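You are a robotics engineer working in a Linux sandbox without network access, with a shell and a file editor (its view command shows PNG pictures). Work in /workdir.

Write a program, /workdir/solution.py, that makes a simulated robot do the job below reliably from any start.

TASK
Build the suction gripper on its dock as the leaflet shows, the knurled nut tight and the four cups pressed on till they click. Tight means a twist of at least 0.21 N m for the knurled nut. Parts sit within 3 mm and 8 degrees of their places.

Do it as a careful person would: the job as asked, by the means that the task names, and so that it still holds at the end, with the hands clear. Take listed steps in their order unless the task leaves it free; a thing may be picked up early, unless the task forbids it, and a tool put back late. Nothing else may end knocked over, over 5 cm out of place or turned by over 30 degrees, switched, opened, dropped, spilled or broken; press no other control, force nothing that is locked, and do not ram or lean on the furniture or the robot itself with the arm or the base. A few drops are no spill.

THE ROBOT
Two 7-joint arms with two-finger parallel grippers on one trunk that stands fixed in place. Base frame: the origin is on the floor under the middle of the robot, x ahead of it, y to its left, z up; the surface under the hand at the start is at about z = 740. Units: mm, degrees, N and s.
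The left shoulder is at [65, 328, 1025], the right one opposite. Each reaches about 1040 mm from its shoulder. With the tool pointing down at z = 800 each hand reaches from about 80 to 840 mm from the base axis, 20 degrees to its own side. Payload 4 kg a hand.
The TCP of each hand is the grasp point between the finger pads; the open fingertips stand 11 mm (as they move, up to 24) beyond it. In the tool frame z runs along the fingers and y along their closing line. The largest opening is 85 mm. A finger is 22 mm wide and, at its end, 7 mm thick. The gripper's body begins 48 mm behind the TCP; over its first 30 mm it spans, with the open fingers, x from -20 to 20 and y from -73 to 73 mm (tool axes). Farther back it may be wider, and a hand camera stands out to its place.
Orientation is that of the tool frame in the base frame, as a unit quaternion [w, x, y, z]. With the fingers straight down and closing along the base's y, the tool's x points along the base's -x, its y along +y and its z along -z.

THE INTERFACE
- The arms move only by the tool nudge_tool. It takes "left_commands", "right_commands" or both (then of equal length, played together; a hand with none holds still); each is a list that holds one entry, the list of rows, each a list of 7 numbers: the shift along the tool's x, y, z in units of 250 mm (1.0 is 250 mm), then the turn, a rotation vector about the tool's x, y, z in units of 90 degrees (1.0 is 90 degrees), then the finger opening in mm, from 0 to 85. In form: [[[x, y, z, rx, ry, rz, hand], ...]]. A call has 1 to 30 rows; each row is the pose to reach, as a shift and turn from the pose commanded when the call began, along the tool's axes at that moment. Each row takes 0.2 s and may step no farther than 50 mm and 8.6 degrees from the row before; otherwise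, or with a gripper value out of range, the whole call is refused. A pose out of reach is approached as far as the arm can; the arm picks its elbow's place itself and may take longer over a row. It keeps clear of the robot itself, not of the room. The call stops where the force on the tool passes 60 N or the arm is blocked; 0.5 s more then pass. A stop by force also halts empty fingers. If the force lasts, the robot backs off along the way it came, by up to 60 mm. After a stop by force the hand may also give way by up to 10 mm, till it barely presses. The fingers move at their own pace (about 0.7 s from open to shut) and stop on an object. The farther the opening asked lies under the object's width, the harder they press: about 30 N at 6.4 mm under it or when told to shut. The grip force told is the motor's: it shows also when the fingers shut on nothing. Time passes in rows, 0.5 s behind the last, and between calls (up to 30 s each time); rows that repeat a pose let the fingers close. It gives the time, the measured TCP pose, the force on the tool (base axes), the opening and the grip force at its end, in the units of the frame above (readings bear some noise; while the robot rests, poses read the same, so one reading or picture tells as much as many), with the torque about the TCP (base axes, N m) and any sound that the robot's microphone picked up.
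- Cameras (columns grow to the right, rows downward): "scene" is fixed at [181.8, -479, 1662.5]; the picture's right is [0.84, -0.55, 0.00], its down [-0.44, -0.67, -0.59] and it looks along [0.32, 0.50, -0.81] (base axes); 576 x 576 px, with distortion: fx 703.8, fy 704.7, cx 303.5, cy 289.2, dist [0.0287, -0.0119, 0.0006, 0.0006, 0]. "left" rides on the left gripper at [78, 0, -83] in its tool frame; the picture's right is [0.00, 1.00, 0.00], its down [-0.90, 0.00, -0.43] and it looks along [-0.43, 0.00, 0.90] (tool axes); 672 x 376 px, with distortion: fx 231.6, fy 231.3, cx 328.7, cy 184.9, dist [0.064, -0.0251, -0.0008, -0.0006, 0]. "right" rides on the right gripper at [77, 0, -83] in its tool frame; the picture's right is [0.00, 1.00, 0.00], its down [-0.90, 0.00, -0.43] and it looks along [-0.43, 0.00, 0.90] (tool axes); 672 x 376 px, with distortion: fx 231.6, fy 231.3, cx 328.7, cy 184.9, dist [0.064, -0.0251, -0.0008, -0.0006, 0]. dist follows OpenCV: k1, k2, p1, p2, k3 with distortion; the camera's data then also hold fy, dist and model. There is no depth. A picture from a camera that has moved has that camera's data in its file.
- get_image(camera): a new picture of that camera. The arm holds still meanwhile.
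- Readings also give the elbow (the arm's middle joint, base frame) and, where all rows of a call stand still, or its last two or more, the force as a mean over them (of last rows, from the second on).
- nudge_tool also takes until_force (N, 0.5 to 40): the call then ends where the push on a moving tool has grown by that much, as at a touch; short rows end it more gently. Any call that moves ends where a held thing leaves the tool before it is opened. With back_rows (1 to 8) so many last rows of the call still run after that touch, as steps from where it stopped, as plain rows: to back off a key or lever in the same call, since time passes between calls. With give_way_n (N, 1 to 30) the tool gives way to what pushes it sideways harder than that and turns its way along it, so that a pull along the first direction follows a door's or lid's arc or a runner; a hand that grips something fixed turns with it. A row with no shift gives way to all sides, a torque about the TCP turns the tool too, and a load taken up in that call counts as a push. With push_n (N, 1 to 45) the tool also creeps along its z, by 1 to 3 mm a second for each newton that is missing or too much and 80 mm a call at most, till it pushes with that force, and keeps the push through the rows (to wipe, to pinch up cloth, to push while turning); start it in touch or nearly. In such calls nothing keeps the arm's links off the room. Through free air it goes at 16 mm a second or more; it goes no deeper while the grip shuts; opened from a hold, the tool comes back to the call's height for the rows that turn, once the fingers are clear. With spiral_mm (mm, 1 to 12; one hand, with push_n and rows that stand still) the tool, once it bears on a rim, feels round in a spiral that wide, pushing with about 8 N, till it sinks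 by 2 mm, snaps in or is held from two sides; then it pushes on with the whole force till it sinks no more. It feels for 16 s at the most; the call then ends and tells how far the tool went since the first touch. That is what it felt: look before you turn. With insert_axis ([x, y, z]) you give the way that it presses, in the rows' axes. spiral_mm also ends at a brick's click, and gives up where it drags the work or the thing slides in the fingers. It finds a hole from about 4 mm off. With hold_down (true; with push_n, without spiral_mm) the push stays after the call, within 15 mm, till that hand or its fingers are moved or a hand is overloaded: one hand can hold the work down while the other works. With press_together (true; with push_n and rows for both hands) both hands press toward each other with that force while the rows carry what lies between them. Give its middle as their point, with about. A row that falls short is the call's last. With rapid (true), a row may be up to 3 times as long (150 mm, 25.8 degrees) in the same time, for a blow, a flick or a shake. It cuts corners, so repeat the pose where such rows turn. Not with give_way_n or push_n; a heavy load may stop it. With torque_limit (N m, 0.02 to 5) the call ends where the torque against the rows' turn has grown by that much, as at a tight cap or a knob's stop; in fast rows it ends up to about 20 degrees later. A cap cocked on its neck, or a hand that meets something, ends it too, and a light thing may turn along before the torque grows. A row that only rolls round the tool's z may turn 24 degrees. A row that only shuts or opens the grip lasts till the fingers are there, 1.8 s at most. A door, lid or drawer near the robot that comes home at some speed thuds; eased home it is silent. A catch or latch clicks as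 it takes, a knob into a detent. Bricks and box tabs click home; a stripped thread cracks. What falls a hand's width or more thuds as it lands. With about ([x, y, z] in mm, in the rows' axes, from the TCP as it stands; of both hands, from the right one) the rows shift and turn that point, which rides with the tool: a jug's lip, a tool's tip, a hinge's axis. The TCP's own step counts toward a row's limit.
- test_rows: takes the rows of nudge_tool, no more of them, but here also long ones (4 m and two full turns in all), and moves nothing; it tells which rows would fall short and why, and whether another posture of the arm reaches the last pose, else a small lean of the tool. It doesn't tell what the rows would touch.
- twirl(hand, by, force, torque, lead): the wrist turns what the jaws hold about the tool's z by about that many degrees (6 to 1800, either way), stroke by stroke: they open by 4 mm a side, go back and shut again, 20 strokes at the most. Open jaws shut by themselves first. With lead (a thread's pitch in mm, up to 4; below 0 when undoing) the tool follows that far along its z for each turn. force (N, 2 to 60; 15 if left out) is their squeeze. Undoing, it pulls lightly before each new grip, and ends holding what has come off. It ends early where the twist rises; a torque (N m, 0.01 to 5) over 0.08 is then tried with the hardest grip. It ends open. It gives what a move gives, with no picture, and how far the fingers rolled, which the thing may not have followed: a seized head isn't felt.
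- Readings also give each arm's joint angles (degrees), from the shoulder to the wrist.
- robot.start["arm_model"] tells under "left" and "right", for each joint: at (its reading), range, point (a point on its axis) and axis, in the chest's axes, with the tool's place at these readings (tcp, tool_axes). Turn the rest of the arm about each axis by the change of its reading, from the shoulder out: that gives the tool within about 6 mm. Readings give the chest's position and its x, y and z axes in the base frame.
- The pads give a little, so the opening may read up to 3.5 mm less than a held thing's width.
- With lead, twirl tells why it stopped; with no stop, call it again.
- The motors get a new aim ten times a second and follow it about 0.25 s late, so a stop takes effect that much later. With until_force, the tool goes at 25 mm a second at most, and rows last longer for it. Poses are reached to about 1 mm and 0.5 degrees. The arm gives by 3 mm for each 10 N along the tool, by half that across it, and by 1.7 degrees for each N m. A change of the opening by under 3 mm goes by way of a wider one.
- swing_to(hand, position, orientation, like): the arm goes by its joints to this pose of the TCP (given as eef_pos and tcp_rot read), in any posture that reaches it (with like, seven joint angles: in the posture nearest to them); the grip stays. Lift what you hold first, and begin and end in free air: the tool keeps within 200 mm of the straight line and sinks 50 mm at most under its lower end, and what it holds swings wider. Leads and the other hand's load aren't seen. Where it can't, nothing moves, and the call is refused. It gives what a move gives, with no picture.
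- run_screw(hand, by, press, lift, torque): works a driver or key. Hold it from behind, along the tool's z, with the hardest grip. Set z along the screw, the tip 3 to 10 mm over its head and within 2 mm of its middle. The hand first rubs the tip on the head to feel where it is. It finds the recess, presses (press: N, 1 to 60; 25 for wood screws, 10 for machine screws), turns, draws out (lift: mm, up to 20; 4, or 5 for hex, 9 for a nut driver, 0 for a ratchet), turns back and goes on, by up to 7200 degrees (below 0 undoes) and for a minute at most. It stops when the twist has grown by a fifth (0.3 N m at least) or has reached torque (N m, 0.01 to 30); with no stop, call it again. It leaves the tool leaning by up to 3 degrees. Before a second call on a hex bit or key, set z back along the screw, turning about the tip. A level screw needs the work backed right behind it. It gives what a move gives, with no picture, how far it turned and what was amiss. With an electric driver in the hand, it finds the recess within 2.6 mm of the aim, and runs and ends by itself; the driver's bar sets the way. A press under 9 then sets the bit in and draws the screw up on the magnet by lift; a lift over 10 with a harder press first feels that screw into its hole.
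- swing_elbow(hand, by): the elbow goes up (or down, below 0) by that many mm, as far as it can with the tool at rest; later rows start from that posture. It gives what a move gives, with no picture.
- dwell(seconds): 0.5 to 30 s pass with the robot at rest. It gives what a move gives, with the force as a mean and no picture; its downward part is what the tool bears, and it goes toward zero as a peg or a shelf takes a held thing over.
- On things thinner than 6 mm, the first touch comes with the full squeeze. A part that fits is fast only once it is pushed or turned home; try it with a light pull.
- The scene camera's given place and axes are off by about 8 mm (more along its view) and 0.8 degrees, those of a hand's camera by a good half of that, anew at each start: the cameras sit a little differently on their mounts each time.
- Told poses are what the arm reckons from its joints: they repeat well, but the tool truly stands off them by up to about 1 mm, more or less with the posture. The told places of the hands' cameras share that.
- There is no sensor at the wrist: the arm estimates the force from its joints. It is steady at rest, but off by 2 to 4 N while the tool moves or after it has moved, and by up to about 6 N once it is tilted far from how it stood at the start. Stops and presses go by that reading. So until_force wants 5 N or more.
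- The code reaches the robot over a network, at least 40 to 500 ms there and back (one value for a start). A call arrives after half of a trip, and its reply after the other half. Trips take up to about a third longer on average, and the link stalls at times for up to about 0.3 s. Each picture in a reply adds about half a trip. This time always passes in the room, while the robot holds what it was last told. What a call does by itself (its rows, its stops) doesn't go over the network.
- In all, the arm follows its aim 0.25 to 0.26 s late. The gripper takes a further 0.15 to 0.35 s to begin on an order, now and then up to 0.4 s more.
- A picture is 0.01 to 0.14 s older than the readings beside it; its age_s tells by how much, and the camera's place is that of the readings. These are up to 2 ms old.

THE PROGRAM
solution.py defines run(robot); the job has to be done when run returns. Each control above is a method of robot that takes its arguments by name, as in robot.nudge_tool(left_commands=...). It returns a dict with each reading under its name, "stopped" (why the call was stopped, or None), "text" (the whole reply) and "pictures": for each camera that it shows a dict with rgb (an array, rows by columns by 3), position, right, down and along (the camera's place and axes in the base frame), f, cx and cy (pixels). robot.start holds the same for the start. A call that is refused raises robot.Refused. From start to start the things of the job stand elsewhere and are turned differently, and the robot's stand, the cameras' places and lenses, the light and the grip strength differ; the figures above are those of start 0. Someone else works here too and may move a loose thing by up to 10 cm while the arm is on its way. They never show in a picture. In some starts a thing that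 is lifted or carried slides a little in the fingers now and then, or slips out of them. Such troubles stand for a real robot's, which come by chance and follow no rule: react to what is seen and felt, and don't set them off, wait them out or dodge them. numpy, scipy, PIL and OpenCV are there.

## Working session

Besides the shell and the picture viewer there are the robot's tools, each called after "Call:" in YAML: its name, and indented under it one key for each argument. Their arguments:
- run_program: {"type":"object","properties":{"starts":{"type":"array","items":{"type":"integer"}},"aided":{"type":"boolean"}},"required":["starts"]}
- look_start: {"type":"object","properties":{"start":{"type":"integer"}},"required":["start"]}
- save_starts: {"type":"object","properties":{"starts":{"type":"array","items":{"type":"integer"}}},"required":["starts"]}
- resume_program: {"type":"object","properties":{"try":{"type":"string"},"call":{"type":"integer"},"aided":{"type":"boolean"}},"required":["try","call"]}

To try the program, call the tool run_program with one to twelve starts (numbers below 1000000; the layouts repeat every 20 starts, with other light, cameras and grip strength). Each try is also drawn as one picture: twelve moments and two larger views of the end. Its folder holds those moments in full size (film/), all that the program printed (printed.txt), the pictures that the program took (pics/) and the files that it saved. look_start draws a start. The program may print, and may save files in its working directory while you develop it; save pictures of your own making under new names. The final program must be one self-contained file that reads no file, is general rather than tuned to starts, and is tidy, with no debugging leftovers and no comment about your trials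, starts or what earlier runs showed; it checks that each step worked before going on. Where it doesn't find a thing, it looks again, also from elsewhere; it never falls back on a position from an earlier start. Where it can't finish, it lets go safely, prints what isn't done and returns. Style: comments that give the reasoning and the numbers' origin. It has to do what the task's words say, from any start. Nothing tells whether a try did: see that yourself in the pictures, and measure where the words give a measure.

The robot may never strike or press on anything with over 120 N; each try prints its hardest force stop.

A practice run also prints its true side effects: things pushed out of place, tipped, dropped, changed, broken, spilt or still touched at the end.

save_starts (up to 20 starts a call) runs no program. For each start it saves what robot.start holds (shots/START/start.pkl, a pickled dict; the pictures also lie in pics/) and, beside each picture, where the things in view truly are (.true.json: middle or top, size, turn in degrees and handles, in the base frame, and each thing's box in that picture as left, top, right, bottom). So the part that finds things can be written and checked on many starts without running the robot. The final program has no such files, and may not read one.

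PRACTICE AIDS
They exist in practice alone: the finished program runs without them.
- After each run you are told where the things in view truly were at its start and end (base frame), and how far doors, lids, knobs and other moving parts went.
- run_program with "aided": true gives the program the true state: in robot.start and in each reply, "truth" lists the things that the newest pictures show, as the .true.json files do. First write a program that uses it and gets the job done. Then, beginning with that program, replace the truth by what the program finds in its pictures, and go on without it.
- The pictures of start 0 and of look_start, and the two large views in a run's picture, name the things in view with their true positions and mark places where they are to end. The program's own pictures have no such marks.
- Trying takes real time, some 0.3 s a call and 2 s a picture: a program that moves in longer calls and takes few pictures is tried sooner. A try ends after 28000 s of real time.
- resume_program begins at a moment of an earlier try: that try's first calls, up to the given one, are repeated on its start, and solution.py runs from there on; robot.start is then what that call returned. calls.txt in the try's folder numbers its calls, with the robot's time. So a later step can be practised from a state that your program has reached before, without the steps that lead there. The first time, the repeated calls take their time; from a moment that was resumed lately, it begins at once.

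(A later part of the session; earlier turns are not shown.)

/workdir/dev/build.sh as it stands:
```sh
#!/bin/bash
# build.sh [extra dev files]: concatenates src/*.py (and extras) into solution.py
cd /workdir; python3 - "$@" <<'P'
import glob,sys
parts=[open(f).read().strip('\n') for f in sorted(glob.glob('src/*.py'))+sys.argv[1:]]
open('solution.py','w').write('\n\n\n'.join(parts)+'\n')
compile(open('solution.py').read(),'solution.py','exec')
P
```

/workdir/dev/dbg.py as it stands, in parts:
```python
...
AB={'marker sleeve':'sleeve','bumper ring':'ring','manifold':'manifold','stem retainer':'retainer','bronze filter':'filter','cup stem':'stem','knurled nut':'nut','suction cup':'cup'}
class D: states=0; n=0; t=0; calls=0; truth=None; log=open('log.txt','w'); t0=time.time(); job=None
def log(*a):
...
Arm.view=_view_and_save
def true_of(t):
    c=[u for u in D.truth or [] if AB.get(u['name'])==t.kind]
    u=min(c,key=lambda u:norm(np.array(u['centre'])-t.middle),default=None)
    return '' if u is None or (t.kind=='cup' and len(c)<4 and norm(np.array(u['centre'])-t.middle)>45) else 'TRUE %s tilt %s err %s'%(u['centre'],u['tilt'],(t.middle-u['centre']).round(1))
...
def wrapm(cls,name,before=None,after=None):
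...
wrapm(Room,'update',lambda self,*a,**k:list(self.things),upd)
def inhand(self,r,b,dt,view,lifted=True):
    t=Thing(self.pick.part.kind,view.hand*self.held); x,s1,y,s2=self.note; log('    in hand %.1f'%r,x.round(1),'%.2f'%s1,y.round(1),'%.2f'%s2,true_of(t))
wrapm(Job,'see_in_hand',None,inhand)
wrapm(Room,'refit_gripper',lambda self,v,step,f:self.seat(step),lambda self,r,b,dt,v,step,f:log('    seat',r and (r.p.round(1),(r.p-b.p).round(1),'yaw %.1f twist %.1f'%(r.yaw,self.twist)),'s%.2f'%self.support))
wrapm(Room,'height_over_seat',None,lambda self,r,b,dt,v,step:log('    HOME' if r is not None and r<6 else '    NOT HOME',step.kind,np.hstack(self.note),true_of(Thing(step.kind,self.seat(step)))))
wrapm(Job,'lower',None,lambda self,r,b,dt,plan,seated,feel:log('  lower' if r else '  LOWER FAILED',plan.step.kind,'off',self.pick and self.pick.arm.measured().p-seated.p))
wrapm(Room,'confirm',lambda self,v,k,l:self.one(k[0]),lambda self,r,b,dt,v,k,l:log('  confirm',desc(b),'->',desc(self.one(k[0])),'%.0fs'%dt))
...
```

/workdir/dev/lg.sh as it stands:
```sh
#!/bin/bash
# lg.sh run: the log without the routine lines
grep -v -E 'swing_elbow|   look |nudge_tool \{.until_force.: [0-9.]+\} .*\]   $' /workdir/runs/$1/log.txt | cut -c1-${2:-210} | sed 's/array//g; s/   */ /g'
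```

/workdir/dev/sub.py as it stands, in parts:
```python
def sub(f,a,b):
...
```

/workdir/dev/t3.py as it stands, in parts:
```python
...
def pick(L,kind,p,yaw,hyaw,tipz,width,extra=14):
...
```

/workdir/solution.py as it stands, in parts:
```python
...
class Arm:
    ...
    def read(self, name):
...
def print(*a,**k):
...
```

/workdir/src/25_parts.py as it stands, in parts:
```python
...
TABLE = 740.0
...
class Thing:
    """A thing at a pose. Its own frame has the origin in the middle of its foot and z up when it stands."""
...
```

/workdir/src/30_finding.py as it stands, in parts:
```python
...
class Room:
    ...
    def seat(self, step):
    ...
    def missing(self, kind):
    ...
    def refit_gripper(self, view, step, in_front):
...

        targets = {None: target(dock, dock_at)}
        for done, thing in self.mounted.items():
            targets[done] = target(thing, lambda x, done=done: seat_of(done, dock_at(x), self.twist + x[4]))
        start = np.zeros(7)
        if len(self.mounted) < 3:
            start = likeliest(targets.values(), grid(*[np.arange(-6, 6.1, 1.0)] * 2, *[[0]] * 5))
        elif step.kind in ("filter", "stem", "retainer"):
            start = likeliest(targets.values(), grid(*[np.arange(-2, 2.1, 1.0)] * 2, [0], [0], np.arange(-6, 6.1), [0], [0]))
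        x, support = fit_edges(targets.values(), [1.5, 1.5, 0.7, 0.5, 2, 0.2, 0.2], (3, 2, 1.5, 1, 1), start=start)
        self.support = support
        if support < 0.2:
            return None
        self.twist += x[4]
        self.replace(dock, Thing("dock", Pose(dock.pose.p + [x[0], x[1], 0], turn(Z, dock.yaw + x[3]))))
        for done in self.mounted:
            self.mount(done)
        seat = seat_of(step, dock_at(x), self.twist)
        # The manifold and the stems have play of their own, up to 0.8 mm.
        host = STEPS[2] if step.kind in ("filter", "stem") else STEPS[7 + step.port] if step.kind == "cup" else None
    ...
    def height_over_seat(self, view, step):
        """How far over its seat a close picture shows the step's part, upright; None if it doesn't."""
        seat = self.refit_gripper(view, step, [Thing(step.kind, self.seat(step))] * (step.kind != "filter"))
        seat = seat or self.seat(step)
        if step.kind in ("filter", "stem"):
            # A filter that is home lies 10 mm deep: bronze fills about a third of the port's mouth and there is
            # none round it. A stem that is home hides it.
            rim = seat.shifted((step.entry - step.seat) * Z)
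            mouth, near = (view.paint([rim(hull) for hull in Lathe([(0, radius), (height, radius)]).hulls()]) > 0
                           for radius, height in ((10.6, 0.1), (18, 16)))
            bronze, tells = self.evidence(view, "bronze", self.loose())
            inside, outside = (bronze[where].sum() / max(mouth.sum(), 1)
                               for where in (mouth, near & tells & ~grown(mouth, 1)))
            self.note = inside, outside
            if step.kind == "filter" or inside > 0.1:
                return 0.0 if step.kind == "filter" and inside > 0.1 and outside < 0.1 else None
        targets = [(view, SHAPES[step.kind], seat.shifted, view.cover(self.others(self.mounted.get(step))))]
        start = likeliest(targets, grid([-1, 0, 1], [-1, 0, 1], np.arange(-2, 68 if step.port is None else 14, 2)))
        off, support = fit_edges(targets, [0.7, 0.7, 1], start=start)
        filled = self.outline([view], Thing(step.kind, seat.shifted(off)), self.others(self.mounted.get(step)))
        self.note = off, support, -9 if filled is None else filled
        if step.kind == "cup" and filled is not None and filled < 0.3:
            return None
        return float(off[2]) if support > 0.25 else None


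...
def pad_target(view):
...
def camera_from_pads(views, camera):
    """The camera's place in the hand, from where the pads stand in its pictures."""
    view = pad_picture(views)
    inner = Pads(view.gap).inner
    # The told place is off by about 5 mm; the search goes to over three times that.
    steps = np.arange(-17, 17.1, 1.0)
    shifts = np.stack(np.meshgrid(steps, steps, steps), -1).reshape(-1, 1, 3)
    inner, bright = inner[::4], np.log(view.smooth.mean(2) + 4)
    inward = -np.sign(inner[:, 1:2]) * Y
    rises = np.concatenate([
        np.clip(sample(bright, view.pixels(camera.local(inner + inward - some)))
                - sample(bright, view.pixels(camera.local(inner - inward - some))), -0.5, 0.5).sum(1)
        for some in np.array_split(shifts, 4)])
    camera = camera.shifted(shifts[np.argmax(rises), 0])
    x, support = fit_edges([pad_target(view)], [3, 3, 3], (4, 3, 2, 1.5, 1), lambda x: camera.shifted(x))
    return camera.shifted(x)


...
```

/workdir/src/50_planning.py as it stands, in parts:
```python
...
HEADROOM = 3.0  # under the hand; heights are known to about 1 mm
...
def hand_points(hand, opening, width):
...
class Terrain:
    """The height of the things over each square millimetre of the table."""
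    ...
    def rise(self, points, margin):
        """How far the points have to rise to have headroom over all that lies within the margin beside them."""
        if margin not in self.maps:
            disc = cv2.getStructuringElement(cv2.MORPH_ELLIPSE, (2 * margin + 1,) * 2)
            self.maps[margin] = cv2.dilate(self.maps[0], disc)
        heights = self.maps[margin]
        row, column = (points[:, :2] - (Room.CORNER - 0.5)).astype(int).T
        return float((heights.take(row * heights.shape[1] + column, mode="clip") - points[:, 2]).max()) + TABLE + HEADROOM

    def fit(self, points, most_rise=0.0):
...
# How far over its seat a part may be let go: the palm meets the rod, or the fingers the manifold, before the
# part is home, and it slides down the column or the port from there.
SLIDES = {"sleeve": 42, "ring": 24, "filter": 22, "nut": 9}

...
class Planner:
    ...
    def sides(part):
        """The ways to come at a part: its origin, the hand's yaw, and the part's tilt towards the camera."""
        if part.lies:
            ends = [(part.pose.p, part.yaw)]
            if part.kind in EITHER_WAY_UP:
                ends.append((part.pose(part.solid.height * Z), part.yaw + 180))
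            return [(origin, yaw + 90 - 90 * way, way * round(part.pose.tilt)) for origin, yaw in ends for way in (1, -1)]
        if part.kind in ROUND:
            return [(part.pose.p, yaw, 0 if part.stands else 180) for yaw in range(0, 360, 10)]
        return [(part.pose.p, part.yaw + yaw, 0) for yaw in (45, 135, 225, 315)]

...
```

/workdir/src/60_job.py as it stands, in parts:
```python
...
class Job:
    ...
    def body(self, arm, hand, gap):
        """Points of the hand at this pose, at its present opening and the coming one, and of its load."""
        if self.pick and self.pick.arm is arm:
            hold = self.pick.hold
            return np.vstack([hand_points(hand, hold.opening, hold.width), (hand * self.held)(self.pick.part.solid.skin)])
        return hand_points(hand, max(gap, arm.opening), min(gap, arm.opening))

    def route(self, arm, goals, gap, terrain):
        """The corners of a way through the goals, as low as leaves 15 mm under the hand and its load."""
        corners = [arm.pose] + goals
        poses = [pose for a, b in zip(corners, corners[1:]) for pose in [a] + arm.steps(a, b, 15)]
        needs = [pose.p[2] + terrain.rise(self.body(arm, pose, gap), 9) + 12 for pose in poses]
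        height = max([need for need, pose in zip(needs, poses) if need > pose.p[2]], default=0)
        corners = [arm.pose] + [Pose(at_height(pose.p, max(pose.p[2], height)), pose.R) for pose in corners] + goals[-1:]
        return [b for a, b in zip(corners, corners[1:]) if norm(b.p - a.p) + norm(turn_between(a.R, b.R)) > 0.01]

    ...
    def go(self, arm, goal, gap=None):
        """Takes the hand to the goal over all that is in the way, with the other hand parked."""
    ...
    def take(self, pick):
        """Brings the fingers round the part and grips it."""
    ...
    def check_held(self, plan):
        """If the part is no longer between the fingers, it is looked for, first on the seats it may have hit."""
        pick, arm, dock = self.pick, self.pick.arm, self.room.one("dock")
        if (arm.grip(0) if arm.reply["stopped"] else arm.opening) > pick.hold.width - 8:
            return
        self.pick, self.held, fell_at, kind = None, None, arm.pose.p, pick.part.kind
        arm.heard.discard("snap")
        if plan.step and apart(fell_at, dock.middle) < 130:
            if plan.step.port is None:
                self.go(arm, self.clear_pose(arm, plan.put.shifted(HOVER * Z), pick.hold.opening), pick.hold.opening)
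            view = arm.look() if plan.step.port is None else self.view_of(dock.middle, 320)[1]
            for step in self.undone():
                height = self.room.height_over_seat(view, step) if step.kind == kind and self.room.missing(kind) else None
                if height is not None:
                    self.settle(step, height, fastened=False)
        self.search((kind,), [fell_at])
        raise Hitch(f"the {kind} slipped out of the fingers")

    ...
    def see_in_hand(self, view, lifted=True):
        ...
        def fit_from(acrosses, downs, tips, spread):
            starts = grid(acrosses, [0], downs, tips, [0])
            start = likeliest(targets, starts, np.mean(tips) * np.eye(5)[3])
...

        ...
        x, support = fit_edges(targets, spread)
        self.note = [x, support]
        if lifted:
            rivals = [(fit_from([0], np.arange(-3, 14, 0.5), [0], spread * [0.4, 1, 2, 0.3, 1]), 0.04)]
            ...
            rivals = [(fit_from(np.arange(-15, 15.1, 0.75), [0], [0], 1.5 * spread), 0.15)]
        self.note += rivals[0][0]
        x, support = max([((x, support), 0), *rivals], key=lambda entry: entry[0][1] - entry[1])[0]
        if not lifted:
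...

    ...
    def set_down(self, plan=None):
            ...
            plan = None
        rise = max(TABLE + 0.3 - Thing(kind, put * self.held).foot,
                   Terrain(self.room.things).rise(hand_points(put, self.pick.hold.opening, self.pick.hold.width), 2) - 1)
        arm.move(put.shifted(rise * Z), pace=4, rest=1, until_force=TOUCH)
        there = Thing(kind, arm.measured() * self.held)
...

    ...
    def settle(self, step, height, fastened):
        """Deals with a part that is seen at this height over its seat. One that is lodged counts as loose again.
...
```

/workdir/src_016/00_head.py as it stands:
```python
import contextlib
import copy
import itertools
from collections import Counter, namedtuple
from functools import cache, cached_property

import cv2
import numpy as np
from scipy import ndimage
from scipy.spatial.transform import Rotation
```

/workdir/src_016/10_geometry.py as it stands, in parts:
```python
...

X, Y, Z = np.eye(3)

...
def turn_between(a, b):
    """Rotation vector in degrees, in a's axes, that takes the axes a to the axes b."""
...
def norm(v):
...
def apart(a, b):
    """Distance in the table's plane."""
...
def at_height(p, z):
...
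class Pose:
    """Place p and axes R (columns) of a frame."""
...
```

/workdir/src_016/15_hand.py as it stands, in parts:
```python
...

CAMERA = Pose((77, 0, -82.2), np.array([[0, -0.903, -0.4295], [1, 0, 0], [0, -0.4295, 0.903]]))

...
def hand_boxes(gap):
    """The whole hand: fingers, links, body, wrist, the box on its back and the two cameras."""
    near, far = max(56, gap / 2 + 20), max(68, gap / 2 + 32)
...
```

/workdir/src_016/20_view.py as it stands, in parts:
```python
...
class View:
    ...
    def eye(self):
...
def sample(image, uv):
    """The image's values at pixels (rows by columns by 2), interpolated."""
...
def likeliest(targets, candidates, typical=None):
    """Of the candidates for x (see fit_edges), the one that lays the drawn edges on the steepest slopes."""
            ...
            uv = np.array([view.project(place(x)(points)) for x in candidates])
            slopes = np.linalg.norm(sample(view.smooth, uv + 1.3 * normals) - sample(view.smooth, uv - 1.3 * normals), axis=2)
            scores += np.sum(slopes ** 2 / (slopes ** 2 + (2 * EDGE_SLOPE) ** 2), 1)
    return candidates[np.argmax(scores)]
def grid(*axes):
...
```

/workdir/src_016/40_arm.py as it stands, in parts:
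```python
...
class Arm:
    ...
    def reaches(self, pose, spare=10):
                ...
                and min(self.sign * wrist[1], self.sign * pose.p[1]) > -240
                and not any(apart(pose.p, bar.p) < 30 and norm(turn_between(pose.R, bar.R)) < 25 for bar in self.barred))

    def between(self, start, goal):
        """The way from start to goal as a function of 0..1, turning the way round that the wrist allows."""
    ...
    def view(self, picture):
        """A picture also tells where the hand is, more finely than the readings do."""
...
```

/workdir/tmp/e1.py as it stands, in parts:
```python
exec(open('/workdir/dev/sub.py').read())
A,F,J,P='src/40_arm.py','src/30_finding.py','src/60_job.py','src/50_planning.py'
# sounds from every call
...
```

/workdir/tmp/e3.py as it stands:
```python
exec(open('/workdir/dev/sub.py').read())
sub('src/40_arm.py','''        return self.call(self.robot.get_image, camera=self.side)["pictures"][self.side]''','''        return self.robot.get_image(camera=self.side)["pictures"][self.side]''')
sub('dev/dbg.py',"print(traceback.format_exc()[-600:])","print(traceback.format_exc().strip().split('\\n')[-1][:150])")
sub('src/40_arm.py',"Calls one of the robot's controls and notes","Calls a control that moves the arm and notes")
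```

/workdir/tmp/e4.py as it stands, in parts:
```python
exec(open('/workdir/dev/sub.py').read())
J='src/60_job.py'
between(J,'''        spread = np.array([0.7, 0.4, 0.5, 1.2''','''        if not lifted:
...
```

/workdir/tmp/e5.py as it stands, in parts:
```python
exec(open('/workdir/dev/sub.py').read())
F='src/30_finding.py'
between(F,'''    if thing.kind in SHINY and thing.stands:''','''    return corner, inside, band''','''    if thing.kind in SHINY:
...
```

```bash
cd /workdir && dev/lg.sh 018_start14 190 | grep -v -E ' seat \(|c[0-9]+ HOME' | awk '/DROP retainer/{f=1} f' | head -90
```

```text
 785.8 c333 DROP retainer None [-11.28 22.31 0. ] [-11.28 22.31 4.23]
 797.4 c339 NOT HOME retainer [-0.72 0.09 7.62 0.15 -0.02] TRUE [454.0, 83.0, 859.0] tilt 52 err [ 32.9 -31.7 17.8]
 797.4 c339 SEARCH ['retainer']
 803.9 c342 now retainer [493.7 89. 748.8] tilt 0.0 yaw 8.9 m0.82 new TRUE [454.0, 83.0, 859.0] tilt 52 err [ 39.7 6. -110.2]
 803.9 c342 PRINT Trying again: the retainer slipped out of the fingers.
 803.9 c342 CHECK
 811.3 c345 NOT HOME stem [-0.77 -1.1 -1.87 0.19 -9. ] TRUE [485.0, 11.0, 867.0] tilt 92 err [ 4. -11.4 9.5]
 811.3 c345 NOT HOME stem [-1.63 1.54 3.93 0.24 -9. ] TRUE [487.0, 110.0, 879.0] tilt 20 err [-1.2 -6.5 -2.5]
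 811.3 c345 SEARCH ['stem']
 833.6 c352 now cup [ 670. -268.1 757.8] tilt 180.0 yaw 0.0 m1.53 moved 3.8 TRUE [670.0, -268.0, 758.0] tilt 180 err [ 0. -0.1 -0.2]
 836.7 c354 now stem [488. 115.3 869.8] tilt 103.8 yaw -108.1 m1.04 moved 80.7 TRUE [487.0, 110.0, 879.0] tilt 20 err [ 1. 5.3 -9.2]
 836.7 c354 NOT HOME filter [0. 0.] TRUE [488.0, -1.0, 841.0] tilt 180 err [1.4 0.4 0. ]
 836.7 c354 SEARCH ['filter']
 878.9 c374 now stem [508. 98.7 870.3] tilt 105.0 yaw -17.8 m0.92 moved 25.7 TRUE [487.0, 110.0, 879.0] tilt 20 err [ 21. -11.3 -8.7]
 878.9 c374 GONE stem [537.2 196.3 749.4] tilt 102.0 yaw -130.7 m1.28 TRUE [487.0, 110.0, 879.0] tilt 20 err [ 50.2 86.3 -129.6]
 884.9 c376 now cup [ 675.7 -139.9 757.8] tilt 0.0 yaw -0.0 m1.48 moved 3.2 
 909.2 c385 now cup [ 679.2 -143.6 757.8] tilt 0.0 yaw 0.0 m1.53 moved 5.0 
 913.8 c388 now cup [612.3 109.3 757.8] tilt 0.0 yaw 0.0 m1.52 moved 4.9 TRUE [612.0, 110.0, 758.0] tilt 0 err [ 0.3 -0.7 -0.2]
 932.8 c398 NOT HOME filter [0. 0.] TRUE [486.0, 102.0, 841.0] tilt 0 err [-0.2 1.3 0. ]
 932.8 c398 SEARCH ['filter']
 947.2 c405 now cup [611.5 108.9 757.8] tilt 0.0 yaw 0.0 m1.53 moved 3.9 TRUE [612.0, 110.0, 758.0] tilt 0 err [-0.5 -1.1 -0.2]
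 980.4 c422 now cup [609.2 113.6 757.8] tilt 0.0 yaw 0.0 m1.48 moved 3.3 TRUE [612.0, 110.0, 758.0] tilt 0 err [-2.8 3.6 -0.2]
 986.5 c424 now cup [ 675. -139.9 757.8] tilt 0.0 yaw -0.0 m1.47 moved 3.8 
1010.9 c433 now cup [ 678.8 -143.8 757.8] tilt 0.0 yaw 0.0 m1.52 moved 5.4 
1015.6 c436 now cup [612.1 109.4 757.8] tilt 0.0 yaw 0.0 m1.53 moved 5.1 TRUE [612.0, 110.0, 758.0] tilt 0 err [ 0.1 -0.6 -0.2]
1034.5 c446 ==== STEP 8 ('stem', 1, 111.5, 120) real 1267
1034.5 c446 PLAN l stem [507.4 99.1 870.5] t106 c3.7/3.9 y-18 l-15 w14 tip28.6 -> [525. 400.] t106 +0.0 y-60 l-15 (3.2s)
1042.8 c448 now cup [474.1 248. 757.8] tilt 0.0 yaw 80.3 m1.46 moved 3.6 TRUE [473.0, 249.0, 758.0] tilt 0 err [ 1.1 -1. -0.2]
1042.8 c448 now stem [479.2 113. 869.6] tilt 101.3 yaw -42.1 m1.06 moved 9.1 TRUE [487.0, 110.0, 879.0] tilt 20 err [-7.8 3. -9.4]
1042.8 c448 GONE stem [488.1 115. 870. ] tilt 104.4 yaw -107.9 m1.05 TRUE [487.0, 110.0, 879.0] tilt 20 err [ 1.1 5. -9. ]
1042.8 c448 PLAN l stem [507.4 99.1 870.5] t106 c3.5/3.7 y-18 l0 w23 tip13.9 -> [525. 400.] t106 +0.0 y-60 l0 (0.1s)
1062.2 c457 now stem [548.5 61.1 869.6] tilt 103.0 yaw 62.9 m1.05 moved 11.8 TRUE [547.0, 60.0, 867.0] tilt 92 err [1.5 1.1 2.6]
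1062.2 c457 GONE stem [507.4 99.1 870.5] tilt 105.7 yaw -18.2 m0.93 TRUE [489.0, 103.0, 876.0] tilt 0 err [18.4 -3.9 -5.5]
1062.2 c457 GONE stem [479.2 113. 869.6] tilt 101.3 yaw -42.1 m1.06 TRUE [489.0, 103.0, 876.0] tilt 0 err [-9.8 10. -6.4]
1062.2 c457 PRINT Trying again: the stem is not in the fingers as planned.
1062.2 c457 CHECK
1069.2 c460 now nut [400.3 -54.4 747.3] tilt 0.0 yaw 0.0 m1.79 moved 3.2 TRUE [399.0, -56.0, 747.0] tilt 0 err [1.3 1.6 0.3]
1069.2 c460 now cup [ 669.4 -264.2 757.8] tilt 180.0 yaw -180.0 m1.46 moved 3.5 TRUE [670.0, -268.0, 758.0] tilt 180 err [-0.6 3.8 -0.2]
1069.2 c460 now stem [483.7 100.8 870.1] tilt 104.5 yaw -142.5 m1.03 moved 70.3 TRUE [489.0, 103.0, 876.0] tilt 0 err [-5.3 -2.2 -5.9]
1069.2 c460 NOT HOME stem [-1.38 -0.1 -2.48 0.19 -9. ] TRUE [547.0, 60.0, 867.0] tilt 92 err [-7.3 -9.5 9.5]
1069.2 c460 SEARCH ['stem']
1086.0 c467 now cup [ 670.2 -267.7 757.8] tilt 180.0 yaw 0.0 m1.54 moved 3.6 TRUE [670.0, -268.0, 758.0] tilt 180 err [ 0.2 0.3 -0.2]
1116.7 c482 now cup [609.6 113.4 757.8] tilt 0.0 yaw 0.0 m1.49 moved 3.2 TRUE [612.0, 110.0, 758.0] tilt 0 err [-2.4 3.4 -0.2]
1116.7 c482 now retainer [458.5 78.7 868.8] tilt 0.0 yaw 9.9 m0.85 moved 36.7 TRUE [458.0, 77.0, 869.0] tilt 11 err [ 0.5 1.7 -0.2]
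1116.7 c482 GONE retainer [493.7 89. 748.8] tilt 0.0 yaw 8.9 m0.82 TRUE [458.0, 77.0, 869.0] tilt 11 err [ 35.7 12. -120.2]
1122.2 c484 now cup [ 675.6 -139.8 757.8] tilt 0.0 yaw 0.0 m1.47 moved 3.5 
1146.3 c493 now cup [ 679.1 -143.8 757.8] tilt 0.0 yaw 0.0 m1.53 moved 5.2 
1150.4 c496 now cup [612.1 109.6 757.8] tilt 0.0 yaw 0.0 m1.54 moved 4.5 TRUE [612.0, 110.0, 758.0] tilt 0 err [ 0.1 -0.4 -0.2]
1170.1 c507 NOT HOME filter [0. 0.] TRUE [486.0, -1.0, 841.0] tilt 180 err [0.6 0.7 0. ]
1170.1 c507 SEARCH ['filter']
1183.5 c513 now cup [611.7 109.3 757.8] tilt 0.0 yaw 0.0 m1.51 moved 3.6 TRUE [612.0, 110.0, 758.0] tilt 0 err [-0.3 -0.7 -0.2]
1216.2 c530 now cup [609.3 113.6 757.8] tilt 0.0 yaw 0.0 m1.46 moved 3.5 TRUE [612.0, 110.0, 758.0] tilt 0 err [-2.7 3.6 -0.2]
1221.5 c532 now cup [ 675.3 -139.6 757.8] tilt 0.0 yaw -0.0 m1.44 moved 3.6 
1245.6 c541 now cup [ 678.9 -143.8 757.8] tilt 0.0 yaw 0.0 m1.54 moved 5.5 
1249.7 c544 now cup [612.3 109.5 757.8] tilt 0.0 yaw 0.0 m1.54 moved 5.1 TRUE [612.0, 110.0, 758.0] tilt 0 err [ 0.3 -0.5 -0.2]
1269.2 c555 NOT HOME filter [0. 0.] TRUE [488.0, 102.0, 841.0] tilt 0 err [0.8 1.7 0. ]
1269.2 c555 SEARCH ['filter']
1283.4 c561 now cup [611.7 109. 757.8] tilt 0.0 yaw 0.0 m1.51 moved 3.4 TRUE [612.0, 110.0, 758.0] tilt 0 err [-0.3 -1. -0.2]
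1314.7 c577 now cup [609.3 113.2 757.8] tilt 0.0 yaw 0.0 m1.49 moved 3.0 TRUE [612.0, 110.0, 758.0] tilt 0 err [-2.7 3.2 -0.2]
1320.0 c579 now cup [ 675.6 -140. 757.8] tilt 0.0 yaw 0.0 m1.47 moved 4.1 
1344.1 c588 now cup [ 678.9 -143.8 757.8] tilt 0.0 yaw 0.0 m1.54 moved 5.0 
1347.2 c590 now cup [612. 109.5 757.8] tilt 0.0 yaw 0.0 m1.54 moved 4.6 TRUE [612.0, 110.0, 758.0] tilt 0 err [ 0. -0.5 -0.2]
1366.9 c601 ==== STEP 8 ('stem', 1, 111.5, 120) real 1614
1366.9 c601 PLAN l stem [483.7 100.8 870.1] t105 c2.0/2.1 y37 l-0 w23 tip12.5 -> [525. 400.] t105 +0.0 y80 l-0 (5.3s)
1377.0 c603 now cup [ 678.3 -138.3 757.8] tilt 0.0 yaw -0.0 m1.44 moved 3.4 
1377.0 c603 PLAN l stem [483.7 100.8 870.1] t105 c1.2/1.3 y37 l-0 w23 tip12.5 -> [525. 400.] t105 +0.0 y80 l-0 (0.1s)
1393.6 c610 now nut [399.7 -54.1 747.3] tilt 0.0 yaw 0.0 m1.57 moved 3.1 TRUE [399.0, -56.0, 747.0] tilt 0 err [0.7 1.9 0.3]
1393.6 c610 PRINT Trying again: the stem is not in the fingers as planned.
1393.6 c610 CHECK
1400.0 c613 NOT HOME stem [-1.44 -0.23 -2.59 0.21 -9. ] TRUE [547.0, 60.0, 867.0] tilt 92 err [-7.4 -9.4 9.5]
1400.0 c613 SEARCH ['stem']
1417.0 c620 now cup [ 670.2 -267.7 757.8] tilt 180.0 yaw 0.0 m1.55 moved 3.4 TRUE [670.0, -268.0, 758.0] tilt 180 err [ 0.2 0.3 -0.2]
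1452.8 c638 now cup [ 675.6 -140. 757.8] tilt 0.0 yaw 0.0 m1.46 moved 3.1 
1477.0 c647 now cup [ 679.1 -143.6 757.8] tilt 0.0 yaw 0.0 m1.54 moved 5.1 
1481.6 c650 now cup [612.2 109.2 757.8] tilt 0.0 yaw 0.0 m1.52 moved 4.9 TRUE [612.0, 110.0, 758.0] tilt 0 err [ 0.2 -0.8 -0.2]
1500.5 c660 NOT HOME filter [0. 0.] TRUE [486.0, -1.0, 841.0] tilt 180 err [0.7 0.6 0. ]
1500.5 c660 SEARCH ['filter']
1513.5 c666 now cup [611.5 109.6 757.8] tilt 0.0 yaw 0.0 m1.52 moved 3.4 TRUE [612.0, 110.0, 758.0] tilt 0 err [-0.5 -0.4 -0.2]
1545.2 c682 now cup [609.3 113.3 757.8] tilt 0.0 yaw 0.0 m1.48 moved 3.2 TRUE [612.0, 110.0, 758.0] tilt 0 err [-2.7 3.3 -0.2]
1550.5 c684 now cup [ 675. -139.8 757.8] tilt 0.0 yaw 0.0 m1.45 moved 4.6 
1574.6 c693 now cup [ 679.2 -143.4 757.8] tilt 0.0 yaw 0.0 m1.52 moved 5.6 
1578.6 c696 now cup [612.3 109.2 757.8] tilt 0.0 yaw 0.0 m1.54 moved 5.0 TRUE [612.0, 110.0, 758.0] tilt 0 err [ 0.3 -0.8 -0.2]
1598.2 c707 NOT HOME filter [0. 0.] TRUE [488.0, 102.0, 841.0] tilt 0 err [0.6 1.5 0. ]
1598.2 c707 SEARCH ['filter']
1643.9 c730 now cup [609.2 113.5 757.8] tilt 0.0 yaw 0.0 m1.49 moved 3.6 TRUE [612.0, 110.0, 758.0] tilt 0 err [-2.8 3.5 -0.2]
1649.2 c732 now cup [ 675.9 -140.2 757.8] tilt 0.0 yaw 0.0 m1.50 moved 3.8 
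1673.5 c741 now cup [ 679.1 -143.3 757.8] tilt 0.0 yaw 0.0 m1.53 moved 4.5 
1678.1 c744 now cup [612.1 109.7 757.8] tilt 0.0 yaw 0.0 m1.55 moved 4.7 TRUE [612.0, 110.0, 758.0] tilt 0 err [ 0.1 -0.3 -0.2]
1697.0 c754 ==== STEP 8 ('stem', 1, 111.5, 120) real 1955
1697.0 c754 PLAN l stem [483.7 100.8 870.1] t105 c2.2/2.4 y-143 l-0 w23 tip12.5 -> [525. 400.] t105 +0.0 y-60 l0 (0.3s)
```

```bash
cd /workdir && cp -r src src_018 && cat dev/sub.py && cat > dev/lint.py <<'E'
import ast,sys,re
src=open('/workdir/solution.py').read(); tree=ast.parse(src)
for i,l in enumerate(src.split('\n'),1):
    if len(l)>120: print('long',i,len(l),l.strip()[:70])
names=[n.id for n in ast.walk(tree) if isinstance(n,ast.Name) and isinstance(n.ctx,ast.Load)]+[n.attr for n in ast.walk(tree) if isinstance(n,ast.Attribute) and isinstance(n.ctx,ast.Load)]
for n in ast.walk(tree):
    if isinstance(n,(ast.FunctionDef,ast.ClassDef)) and n.name not in names and not n.name.startswith('__'): print('unused def',n.name)
    if isinstance(n,(ast.Import,ast.ImportFrom)):
        for a in n.names:
            if (a.asname or a.name) not in names: print('unused import',a.name)
    if isinstance(n,ast.Attribute) and isinstance(n.ctx,ast.Store) and n.attr not in names: print('unused attr',n.attr,n.lineno)
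    if isinstance(n,ast.FunctionDef):
        loads={m.id for m in ast.walk(n) if isinstance(m,ast.Name) and isinstance(m.ctx,ast.Load)}
        for m in ast.walk(n):
            if isinstance(m,ast.Name) and isinstance(m.ctx,ast.Store) and m.id not in loads and m.id!='_': print('unused var',n.name,m.id,m.lineno)
        for a in n.args.args:
            if a.arg not in loads and a.arg!='self': print('unused arg',n.name,a.arg)
for n in tree.body:
    if isinstance(n,ast.Assign):
        for m in ast.walk(n):
            if isinstance(m,ast.Name) and isinstance(m.ctx,ast.Store) and m.id not in names: print('unused global',m.id)
E
dev/build.sh && python3 dev/lint.py; wc solution.py
```

```text
def sub(f,a,b):
    f='/workdir/'+f; s=open(f).read(); assert s.count(a)==1,(f,s.count(a),a); open(f,'w').write(s.replace(a,b))
def between(f,a,b,new):
    f='/workdir/'+f; s=open(f).read(); i=s.index(a); j=s.index(b,i) if b else len(s); open(f,'w').write(s[:i]+new+s[j:])
long 404 126 slopes = np.linalg.norm(sample(view.smooth, uv + 1.3 * normals) - samp
long 858 125 start = likeliest(targets.values(), grid(*[np.arange(-2, 2.1, 1.0)] * 
long 1068 121 and not any(apart(pose.p, bar.p) < 30 and norm(turn_between(pose.R, ba
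long 1218 122 return float((heights.take(row * heights.shape[1] + column, mode="clip
long 1333 122 return [(origin, yaw + 90 - 90 * way, way * round(part.pose.tilt)) for
long 1565 122 return np.vstack([hand_points(hand, hold.opening, hold.width), (hand *
long 1574 121 corners = [arm.pose] + [Pose(at_height(pose.p, max(pose.p[2], height))
long 1736 122 height = self.room.height_over_seat(view, step) if step.kind == kind a
long 1818 121 Terrain(self.room.things).rise(hand_points(put, self.pick.hold.opening
unused var camera_from_pads support 954
unused def run
unused arg edges eye
unused arg visible_edges eye
unused arg visible_edges step
unused attr note 897
unused attr note 1782
unused attr note 1789
unused attr note 890
unused global X
  2045  12886 105746 solution.py
```

```bash
cd /workdir && cat > tmp/ed.py <<'E'
exec(open('/workdir/dev/sub.py').read())
sub('src/00_head.py','import contextlib\n','''"""Builds the suction gripper on its dock, in the leaflet's order.

Sleeve, bumper ring and manifold go over the dock's column, a filter and then a stem into each of the manifold's
four ports, the retainer over the stems, the knurled nut onto the rod till it is tight, and a cup onto each stem
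till it clicks.

Only the hands' cameras are used. Each thing has a solid model; a patch of its colour suggests where it is, and the
model's edges, fitted to the picture, give its pose to about half a millimetre. Each part is looked at before it is
gripped, again in the fingers together with its seat, and once more when it has been let go. A part that lies or
stands on its head is first stood up on a free spot. After any hitch the program looks again and goes on at the
first step that is not done.

Lengths are in mm, angles in degrees and forces in N, in the robot's base frame unless said otherwise.
"""
import contextlib
''')
sub('src/10_geometry.py','X, Y, Z = np.eye(3)','Y, Z = np.eye(3)[1:]')
sub('src/15_hand.py','CAMERA = Pose(','# The camera\'s place in the tool\'s frame as the robot is described; the survey finds where it truly sits.\nCAMERA = Pose(')
sub('src/15_hand.py','''    """The whole hand: fingers, links, body, wrist, the box on its back and the two cameras."""''',
'''    """The whole hand as boxes, sized from pictures: fingers, links, body, wrist, a box on its back, the cameras."""''')
sub('src/20_view.py','''            slopes = np.linalg.norm(sample(view.smooth, uv + 1.3 * normals) - sample(view.smooth, uv - 1.3 * normals), axis=2)
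''','''            one_side, other_side = (sample(view.smooth, uv + way * normals) for way in (1.3, -1.3))
            slopes = np.linalg.norm(one_side - other_side, axis=2)
''')
sub('src/30_finding.py','''            start = likeliest(targets.values(), grid(*[np.arange(-2, 2.1, 1.0)] * 2, [0], [0], np.arange(-6, 6.1), [0], [0]))
''','''            # The manifold can turn by up to 6 degrees on the dock's square.
            shifts, twists = np.arange(-2, 3), np.arange(-6, 7)
            start = likeliest(targets.values(), grid(shifts, shifts, [0], [0], twists, [0], [0]))
''')
sub('src/30_finding.py','        self.support = support\n','')
sub('src/30_finding.py','            self.note = inside, outside\n','')
sub('src/30_finding.py','        self.note = off, support, -9 if filled is None else filled\n','')
sub('src/30_finding.py','    x, support = fit_edges([pad_target(view)]','    x, _ = fit_edges([pad_target(view)]')
sub('src/40_arm.py','''                and not any(apart(pose.p, bar.p) < 30 and norm(turn_between(pose.R, bar.R)) < 25 for bar in self.barred))
''','''                and not any(apart(pose.p, bar.p) < 30 and norm(turn_between(pose.R, bar.R)) < 25
                            for bar in self.barred))
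''')
sub('src/50_planning.py','''        return float((heights.take(row * heights.shape[1] + column, mode="clip") - points[:, 2]).max()) + TABLE + HEADROOM
''','''        below = heights.take(row * heights.shape[1] + column, mode="clip")
        return float((below - points[:, 2]).max()) + TABLE + HEADROOM
''')
sub('src/50_planning.py','''            return [(origin, yaw + 90 - 90 * way, way * round(part.pose.tilt)) for origin, yaw in ends for way in (1, -1)]
''','''            return [(origin, yaw + 90 - 90 * way, way * round(part.pose.tilt))
                    for origin, yaw in ends for way in (1, -1)]
''')
sub('src/50_planning.py','''# part is home, and it slides down the column or the port from there.
''','''# part is home, and it slides down the column or the port from there. The nut is held only till its thread starts.
''')
sub('src/60_job.py','''            hold = self.pick.hold
            return np.vstack([hand_points(hand, hold.opening, hold.width), (hand * self.held)(self.pick.part.solid.skin)])
''','''            hold, load = self.pick.hold, (hand * self.held)(self.pick.part.solid.skin)
            return np.vstack([hand_points(hand, hold.opening, hold.width), load])
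''')
sub('src/60_job.py','''        corners = [arm.pose] + [Pose(at_height(pose.p, max(pose.p[2], height)), pose.R) for pose in corners] + goals[-1:]
''','''        raised = [Pose(at_height(pose.p, max(pose.p[2], height)), pose.R) for pose in corners]
        corners = [arm.pose] + raised + goals[-1:]
''')
sub('src/60_job.py','''                height = self.room.height_over_seat(view, step) if step.kind == kind and self.room.missing(kind) else None
                if height is not None:
                    self.settle(step, height, fastened=False)
''','''                if step.kind == kind and self.room.missing(kind):
                    height = self.room.height_over_seat(view, step)
                    if height is not None:
                        self.settle(step, height, fastened=False)
''')
sub('src/60_job.py','''        rise = max(TABLE + 0.3 - Thing(kind, put * self.held).foot,
                   Terrain(self.room.things).rise(hand_points(put, self.pick.hold.opening, self.pick.hold.width), 2) - 1)
''','''        hand = hand_points(put, self.pick.hold.opening, self.pick.hold.width)
        rise = max(TABLE + 0.3 - Thing(kind, put * self.held).foot, Terrain(self.room.things).rise(hand, 2) - 1)
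''')
sub('src/60_job.py','        self.note = [x, support]\n','')
sub('src/60_job.py','        self.note += rivals[0][0]\n','')
# dbg without the notes
sub('dev/dbg.py',"class D: states=0;","class D: fits=[]; states=0;")
sub('dev/dbg.py',"def true_of(t):","""_fit=fit_edges
def fit_edges(*a,**k):
    r=_fit(*a,**k); D.fits=D.fits[-20:]+[r]; return r
def true_of(t):""")
between('dev/dbg.py',"def inhand(","wrapm(Job,'lower'","""def inhand(self,r,b,dt,view,lifted=True):
    t=Thing(self.pick.part.kind,view.hand*self.held); (x,s1),(y,s2)=D.fits[:2]; log('    in hand %.1f'%r,x.round(1),'%.2f'%s1,y.round(1),'%.2f'%s2,true_of(t))
wrapm(Job,'see_in_hand',lambda *a,**k:D.fits.clear(),inhand)
wrapm(Room,'refit_gripper',lambda self,v,step,f:(D.fits.clear(),self.seat(step))[1],lambda self,r,b,dt,v,step,f:log('    seat',r and (r.p.round(1),(r.p-b.p).round(1),'yaw %.1f twist %.1f'%(r.yaw,self.twist)),'s%.2f'%D.fits[0][1]))
wrapm(Room,'height_over_seat',None,lambda self,r,b,dt,v,step:log('    HOME' if r is not None and r<6 else '    NOT HOME',step.kind,r,np.hstack(D.fits[-1]) if len(D.fits[-1][0])==3 else '',true_of(Thing(step.kind,self.seat(step)))))
""")
E
python3 tmp/ed.py && grep -n '\bX\b' src/*.py dev/dbg.py dev/tools.py dev/dry.py; dev/build.sh && python3 dev/lint.py; dev/build.sh dev/dbg.py; cat dev/odd.sh; cat dev/dry.py
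```

```text
unused def run
unused arg edges eye
unused arg visible_edges eye
unused arg visible_edges step
#!/bin/bash
# odd.sh run...: the unusual lines
for r in "$@"; do echo "== $r"; /workdir/dev/lg.sh $r 175 | grep -E 'PRINT|heard.: .[^s]|FAILED|NOT HOME|SEARCH|END|GONE|UNTW|short|Error|PLAN.*\] t[0-9]+ \+|moved ([1-9][0-9]+|[6-9])\.|new|in hand ([3-9]|inf|[1-9][0-9])|seat None|left the tool'; done
exec(open('/workdir/dev/tools.py').read())
cal=pickle.load(open('/workdir/tmp/cal.pkl','rb'))
class Fake: pass
def setup(s):
    vs=survey_views(s)
    for v in vs: c=cal[s,v.side]; v.adjust(Pose(c[0],c[1]),c[2])
    R=Room(); R.map_table(vs); R.things=[Thing(k,Pose(p,r)) for k,p,r in pickle.load(open('/workdir/tmp/all%d.pkl'%s,'rb'))]
    if R.one('leaflet'): R.fence_off_leaflet()
    d=R.one('dock'); R.replace(d,Thing('dock',Pose(d.pose.p,turn(Z,wrap(d.yaw,90)))))
    for t in truth(s):   # true places and postures where known
        k=AB[t['name']]; c=np.array(t['centre']); o=min((u for u in R.things if u.kind==k),key=lambda u:apart(u.middle,c))
        if apart(o.middle,c)>15: o=min((u for u in R.things if u.kind==k),key=lambda u:R.from_edge(u.middle))
        tilt=min(LOOKS[k].tilts,key=lambda a:abs(a-t['tilt'])); lev=t['foot_top_z'][0] if tilt in(0,180) else 740
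        R.replace(o,Thing(k,resting(SHAPES[k],c,tipped(o.yaw,tilt),lev)))
    rb=Fake(); rb.start=pickle.load(open('/workdir/shots/%d/start.pkl'%s,'rb')); arms=[Arm(rb,x) for x in('left','right')]
    for a in arms: a.pose=a.park
    return R,arms
def show(plan):
    k=plan.pick; y,l=yaw_and_lean(k.hand); y2,l2=yaw_and_lean(plan.put); e=Thing(k.part.kind,plan.put*k.hold.part)
    return '%s %s %s t%.0f c%.1f/%.1f y%.0f l%.0f w%.0f tip%.1f -> %s y%.0f l%.0f'%(k.arm.side[0],k.part.kind,k.part.middle[:2].round(),k.part.pose.tilt,k.cost,plan.cost,wrap(y),l,k.hold.width,k.hold.part.local(fingertips(k.hold.width)*Z)[2],'+%.1f'%(e.foot-740-plan.step.seat) if plan.step else '%s t%.0f +%.1f'%(e.middle[:2].round(),e.pose.tilt,e.foot-740),wrap(y2),l2)
if __name__=='__main__':
  for s in map(int,sys.argv[2:]):
    R,arms=setup(s); P=Planner(R,arms); print('start',s); t00=time.time()
    for step in STEPS:
        for n in range(14):
            t0=time.time(); plan=P.next_move(step)
            if not plan: print('  NO PLAN',step,[(t.middle.round(),t.pose.tilt) for t in R.loose() if t.kind==step.kind]); break
            if sys.argv[1]=='v' or not plan.step or plan.pick.cost>3.3: print('  ',show(plan),'%.1fs'%(time.time()-t0),flush=True)
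            for a in arms: a.pose=a.park
            plan.pick.arm.pose=plan.put.shifted(80*Z); R.replace(plan.pick.part,None)
            if plan.step: R.mount(step); break
            e=Thing(plan.pick.part.kind,plan.put*plan.pick.hold.part); R.things.append(Thing(e.kind,resting(e.solid,e.middle,tipped(heading(e.pose.axis) if e.lies else e.yaw,e.pose.tilt),740)))
    print('   t=%.0f'%(time.time()-t00))
```

Call:
run_program:
  starts: [34,35,28,20]
  aided: false

```text
start 34: the program ran to its end; ended at 1173 s after 344 calls; force stops 0; side effects: none; picture: runs/019_start34/film.png
truly, at the start (base frame, mm): marker sleeve middle [415.0, 162.0, 763.0], turned 2.0 degrees; bumper ring middle [265.0, 180.0, 749.0], turned 59.0 degrees; manifold middle [543.0, 430.0, 756.0], turned -14.0 degrees; stem retainer middle [655.0, 251.0, 749.0], turned -62.0 degrees; bronze filter middle [451.0, -391.0, 749.0], turned 123.0 degrees; cup stem middle [619.0, 21.0, 765.0], turned 112.0 degrees; bronze filter middle [501.0, -300.0, 763.0], turned 84.0 degrees; cup stem middle [363.0, -184.0, 765.0], turned 45.0 degrees; bronze filter middle [540.0, -3.0, 759.0], turned -81.0 degrees; cup stem middle [666.0, -328.0, 765.0], turned -31.0 degrees; bronze filter middle [520.0, -333.0, 763.0], turned 17.0 degrees; cup stem middle [385.0, -338.0, 765.0], turned -170.0 degrees; knurled nut middle [399.0, -56.0, 747.0], turned 5.0 degrees; suction cup middle [603.0, 172.0, 758.0], turned -178.0 degrees; suction cup middle [612.0, 110.0, 758.0], turned -32.0 degrees; suction cup middle [670.0, -268.0, 758.0], turned -44.0 degrees
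truly, at the end (base frame, mm): marker sleeve middle [486.0, 50.0, 785.0], turned 1.0 degrees; bumper ring middle [486.0, 50.0, 817.0], turned 59.0 degrees; manifold middle [487.0, 50.0, 844.0], turned -2.0 degrees; stem retainer middle [488.0, 51.0, 877.0], turned -93.0 degrees; cup stem middle [484.0, -1.0, 876.0], turned 111.0 degrees; cup stem middle [538.0, 48.0, 876.0], turned 43.0 degrees; cup stem middle [435.0, 53.0, 876.0], turned -32.0 degrees; cup stem middle [489.0, 103.0, 876.0], turned -173.0 degrees; knurled nut middle [487.0, 50.0, 893.0], turned -23.0 degrees; suction cup middle [538.0, 48.0, 908.0], turned -164.0 degrees; suction cup middle [489.0, 103.0, 908.0], turned -32.0 degrees; suction cup middle [484.0, -1.0, 908.0], turned -5.0 degrees
The gripper is built.

start 35: the program ran to its end; ended at 1091 s after 410 calls; force stops 0; side effects: none; picture: runs/019_start35/film.png
truly, at the start (base frame, mm): marker sleeve middle [803.0, 53.0, 763.0], turned 94.0 degrees; bumper ring middle [592.0, 285.0, 749.0], turned 148.0 degrees; manifold middle [505.0, 489.0, 756.0], turned 37.0 degrees; stem retainer middle [745.0, 381.0, 749.0], turned 132.0 degrees; bronze filter middle [618.0, -253.0, 749.0], turned -151.0 degrees; cup stem middle [571.0, -286.0, 765.0], turned 167.0 degrees; bronze filter middle [526.0, 197.0, 749.0], turned -17.0 degrees; cup stem middle [482.0, 88.0, 765.0], turned -177.0 degrees; bronze filter middle [571.0, -99.0, 749.0], turned -90.0 degrees; cup stem middle [720.0, 125.0, 765.0], turned -74.0 degrees; bronze filter middle [797.0, -41.0, 749.0], turned -174.0 degrees; cup stem middle [699.0, -298.0, 765.0], turned -178.0 degrees; knurled nut middle [788.0, 153.0, 747.0], turned 151.0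 degrees; suction cup middle [779.0, 197.0, 758.0], turned -28.0 degrees; suction cup middle [531.0, -198.0, 758.0], turned -175.0 degrees; suction cup middle [511.0, 28.0, 758.0], turned 147.0 degrees
truly, at the end (base frame, mm): marker sleeve middle [637.0, 150.0, 785.0], turned 140.0 degrees; bumper ring middle [637.0, 150.0, 817.0], turned 147.0 degrees; manifold middle [637.0, 150.0, 844.0], turned 0.0 degrees; stem retainer middle [638.0, 150.0, 877.0], turned 90.0 degrees; cup stem middle [586.0, 150.0, 876.0], turned 170.0 degrees; cup stem middle [689.0, 151.0, 876.0], turned -178.0 degrees; cup stem middle [637.0, 202.0, 876.0], turned -75.0 degrees; cup stem middle [638.0, 98.0, 876.0], turned -177.0 degrees; knurled nut middle [637.0, 150.0, 893.0], turned 105.0 degrees; suction cup middle [689.0, 151.0, 908.0], turned -8.0 degrees; suction cup middle [586.0, 150.0, 908.0], turned -175.0 degrees; suction cup middle [638.0, 98.0, 908.0], turned 113.0 degrees; suction cup middle [637.0, 202.0, 908.0], turned -148.0 degrees
The gripper is built.

start 28: the program ran to its end; ended at 881 s after 323 calls; force stops 0; side effects: none; picture: runs/019_start28/film.png
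truly, at the start (base frame, mm): marker sleeve middle [620.0, 66.0, 763.0], turned -1.0 degrees; bumper ring middle [470.0, 133.0, 749.0], turned -119.0 degrees; manifold middle [372.0, 388.0, 756.0], turned -86.0 degrees; stem retainer middle [660.0, 255.0, 749.0], turned -74.0 degrees; bronze filter middle [410.0, -319.0, 749.0], turned -102.0 degrees; cup stem middle [558.0, 48.0, 765.0], turned 51.0 degrees; bronze filter middle [519.0, -32.0, 749.0], turned -23.0 degrees; cup stem middle [351.0, -153.0, 765.0], turned 103.0 degrees; bronze filter middle [595.0, -351.0, 749.0], turned -58.0 degrees; cup stem middle [397.0, 63.0, 765.0], turned -161.0 degrees; bronze filter middle [415.0, -240.0, 749.0], turned -70.0 degrees; cup stem middle [345.0, -229.0, 765.0], turned 93.0 degrees; knurled nut middle [332.0, 40.0, 747.0], turned 93.0 degrees; suction cup middle [649.0, -138.0, 758.0], turned 72.0 degrees; suction cup middle [500.0, -141.0, 772.0], turned 95.0 degrees; suction cup middle [656.0, -281.0, 758.0], turned -113.0 degrees
truly, at the end (base frame, mm): marker sleeve middle [486.0, 50.0, 785.0], turned -5.0 degrees; bumper ring middle [486.0, 50.0, 817.0], turned -154.0 degrees; manifold middle [487.0, 50.0, 844.0], turned -90.0 degrees; stem retainer middle [488.0, 50.0, 877.0], turned -90.0 degrees; cup stem middle [540.0, 50.0, 876.0], turned 50.0 degrees; cup stem middle [487.0, -2.0, 876.0], turned 100.0 degrees; cup stem middle [487.0, 103.0, 876.0], turned -159.0 degrees; cup stem middle [435.0, 50.0, 876.0], turned 96.0 degrees; knurled nut middle [487.0, 50.0, 893.0], turned 68.0 degrees; suction cup middle [487.0, -2.0, 908.0], turned 72.0 degrees; suction cup middle [487.0, 103.0, 908.0], turned 95.0 degrees; suction cup middle [435.0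, 50.0, 908.0], turned -113.0 degrees; suction cup middle [540.0, 50.0, 908.0], turned 102.0 degrees
The gripper is built.

start 20: the program ran to its end; ended at 957 s after 325 calls; force stops 0; side effects: none; picture: runs/019_start20/film.png
truly, at the start (base frame, mm): marker sleeve middle [444.0, 233.0, 763.0], turned 104.0 degrees; bumper ring middle [380.0, 368.0, 749.0], turned 128.0 degrees; manifold middle [446.0, 526.0, 756.0], turned -58.0 degrees; stem retainer middle [592.0, 257.0, 749.0], turned -36.0 degrees; bronze filter middle [574.0, 110.0, 749.0], turned 14.0 degrees; cup stem middle [354.0, 157.0, 765.0], turned 39.0 degrees; bronze filter middle [409.0, 83.0, 749.0], turned -122.0 degrees; cup stem middle [749.0, -193.0, 765.0], turned -125.0 degrees; bronze filter middle [649.0, -41.0, 749.0], turned -30.0 degrees; cup stem middle [632.0, 110.0, 765.0], turned -88.0 degrees; bronze filter middle [664.0, -86.0, 749.0], turned 41.0 degrees; cup stem middle [487.0, 75.0, 765.0], turned 48.0 degrees; knurled nut middle [384.0, 216.0, 747.0], turned -97.0 degrees; suction cup middle [612.0, 47.0, 758.0], turned 142.0 degrees; suction cup middle [378.0, -112.0, 758.0], turned 147.0 degrees; suction cup middle [575.0, -290.0, 758.0], turned -114.0 degrees
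truly, at the end (base frame, mm): marker sleeve middle [487.0, 150.0, 785.0], turned 101.0 degrees; bumper ring middle [487.0, 150.0, 817.0], turned 124.0 degrees; manifold middle [487.0, 150.0, 844.0], turned -90.0 degrees; stem retainer middle [488.0, 151.0, 877.0], turned 0.0 degrees; cup stem middle [487.0, 98.0, 876.0], turned -125.0 degrees; cup stem middle [436.0, 151.0, 876.0], turned -89.0 degrees; knurled nut middle [487.0, 150.0, 893.0], turned -164.0 degrees; suction cup middle [488.0, 202.0, 908.0], turned 142.0 degrees; suction cup middle [540.0, 150.0, 908.0], turned 147.0 degrees; suction cup middle [487.0, 98.0, 908.0], turned -114.0 degrees; suction cup middle [436.0, 151.0, 908.0], turned 40.0 degrees
Trying again: the ring is not in the fingers as planned.
The gripper is built.
```

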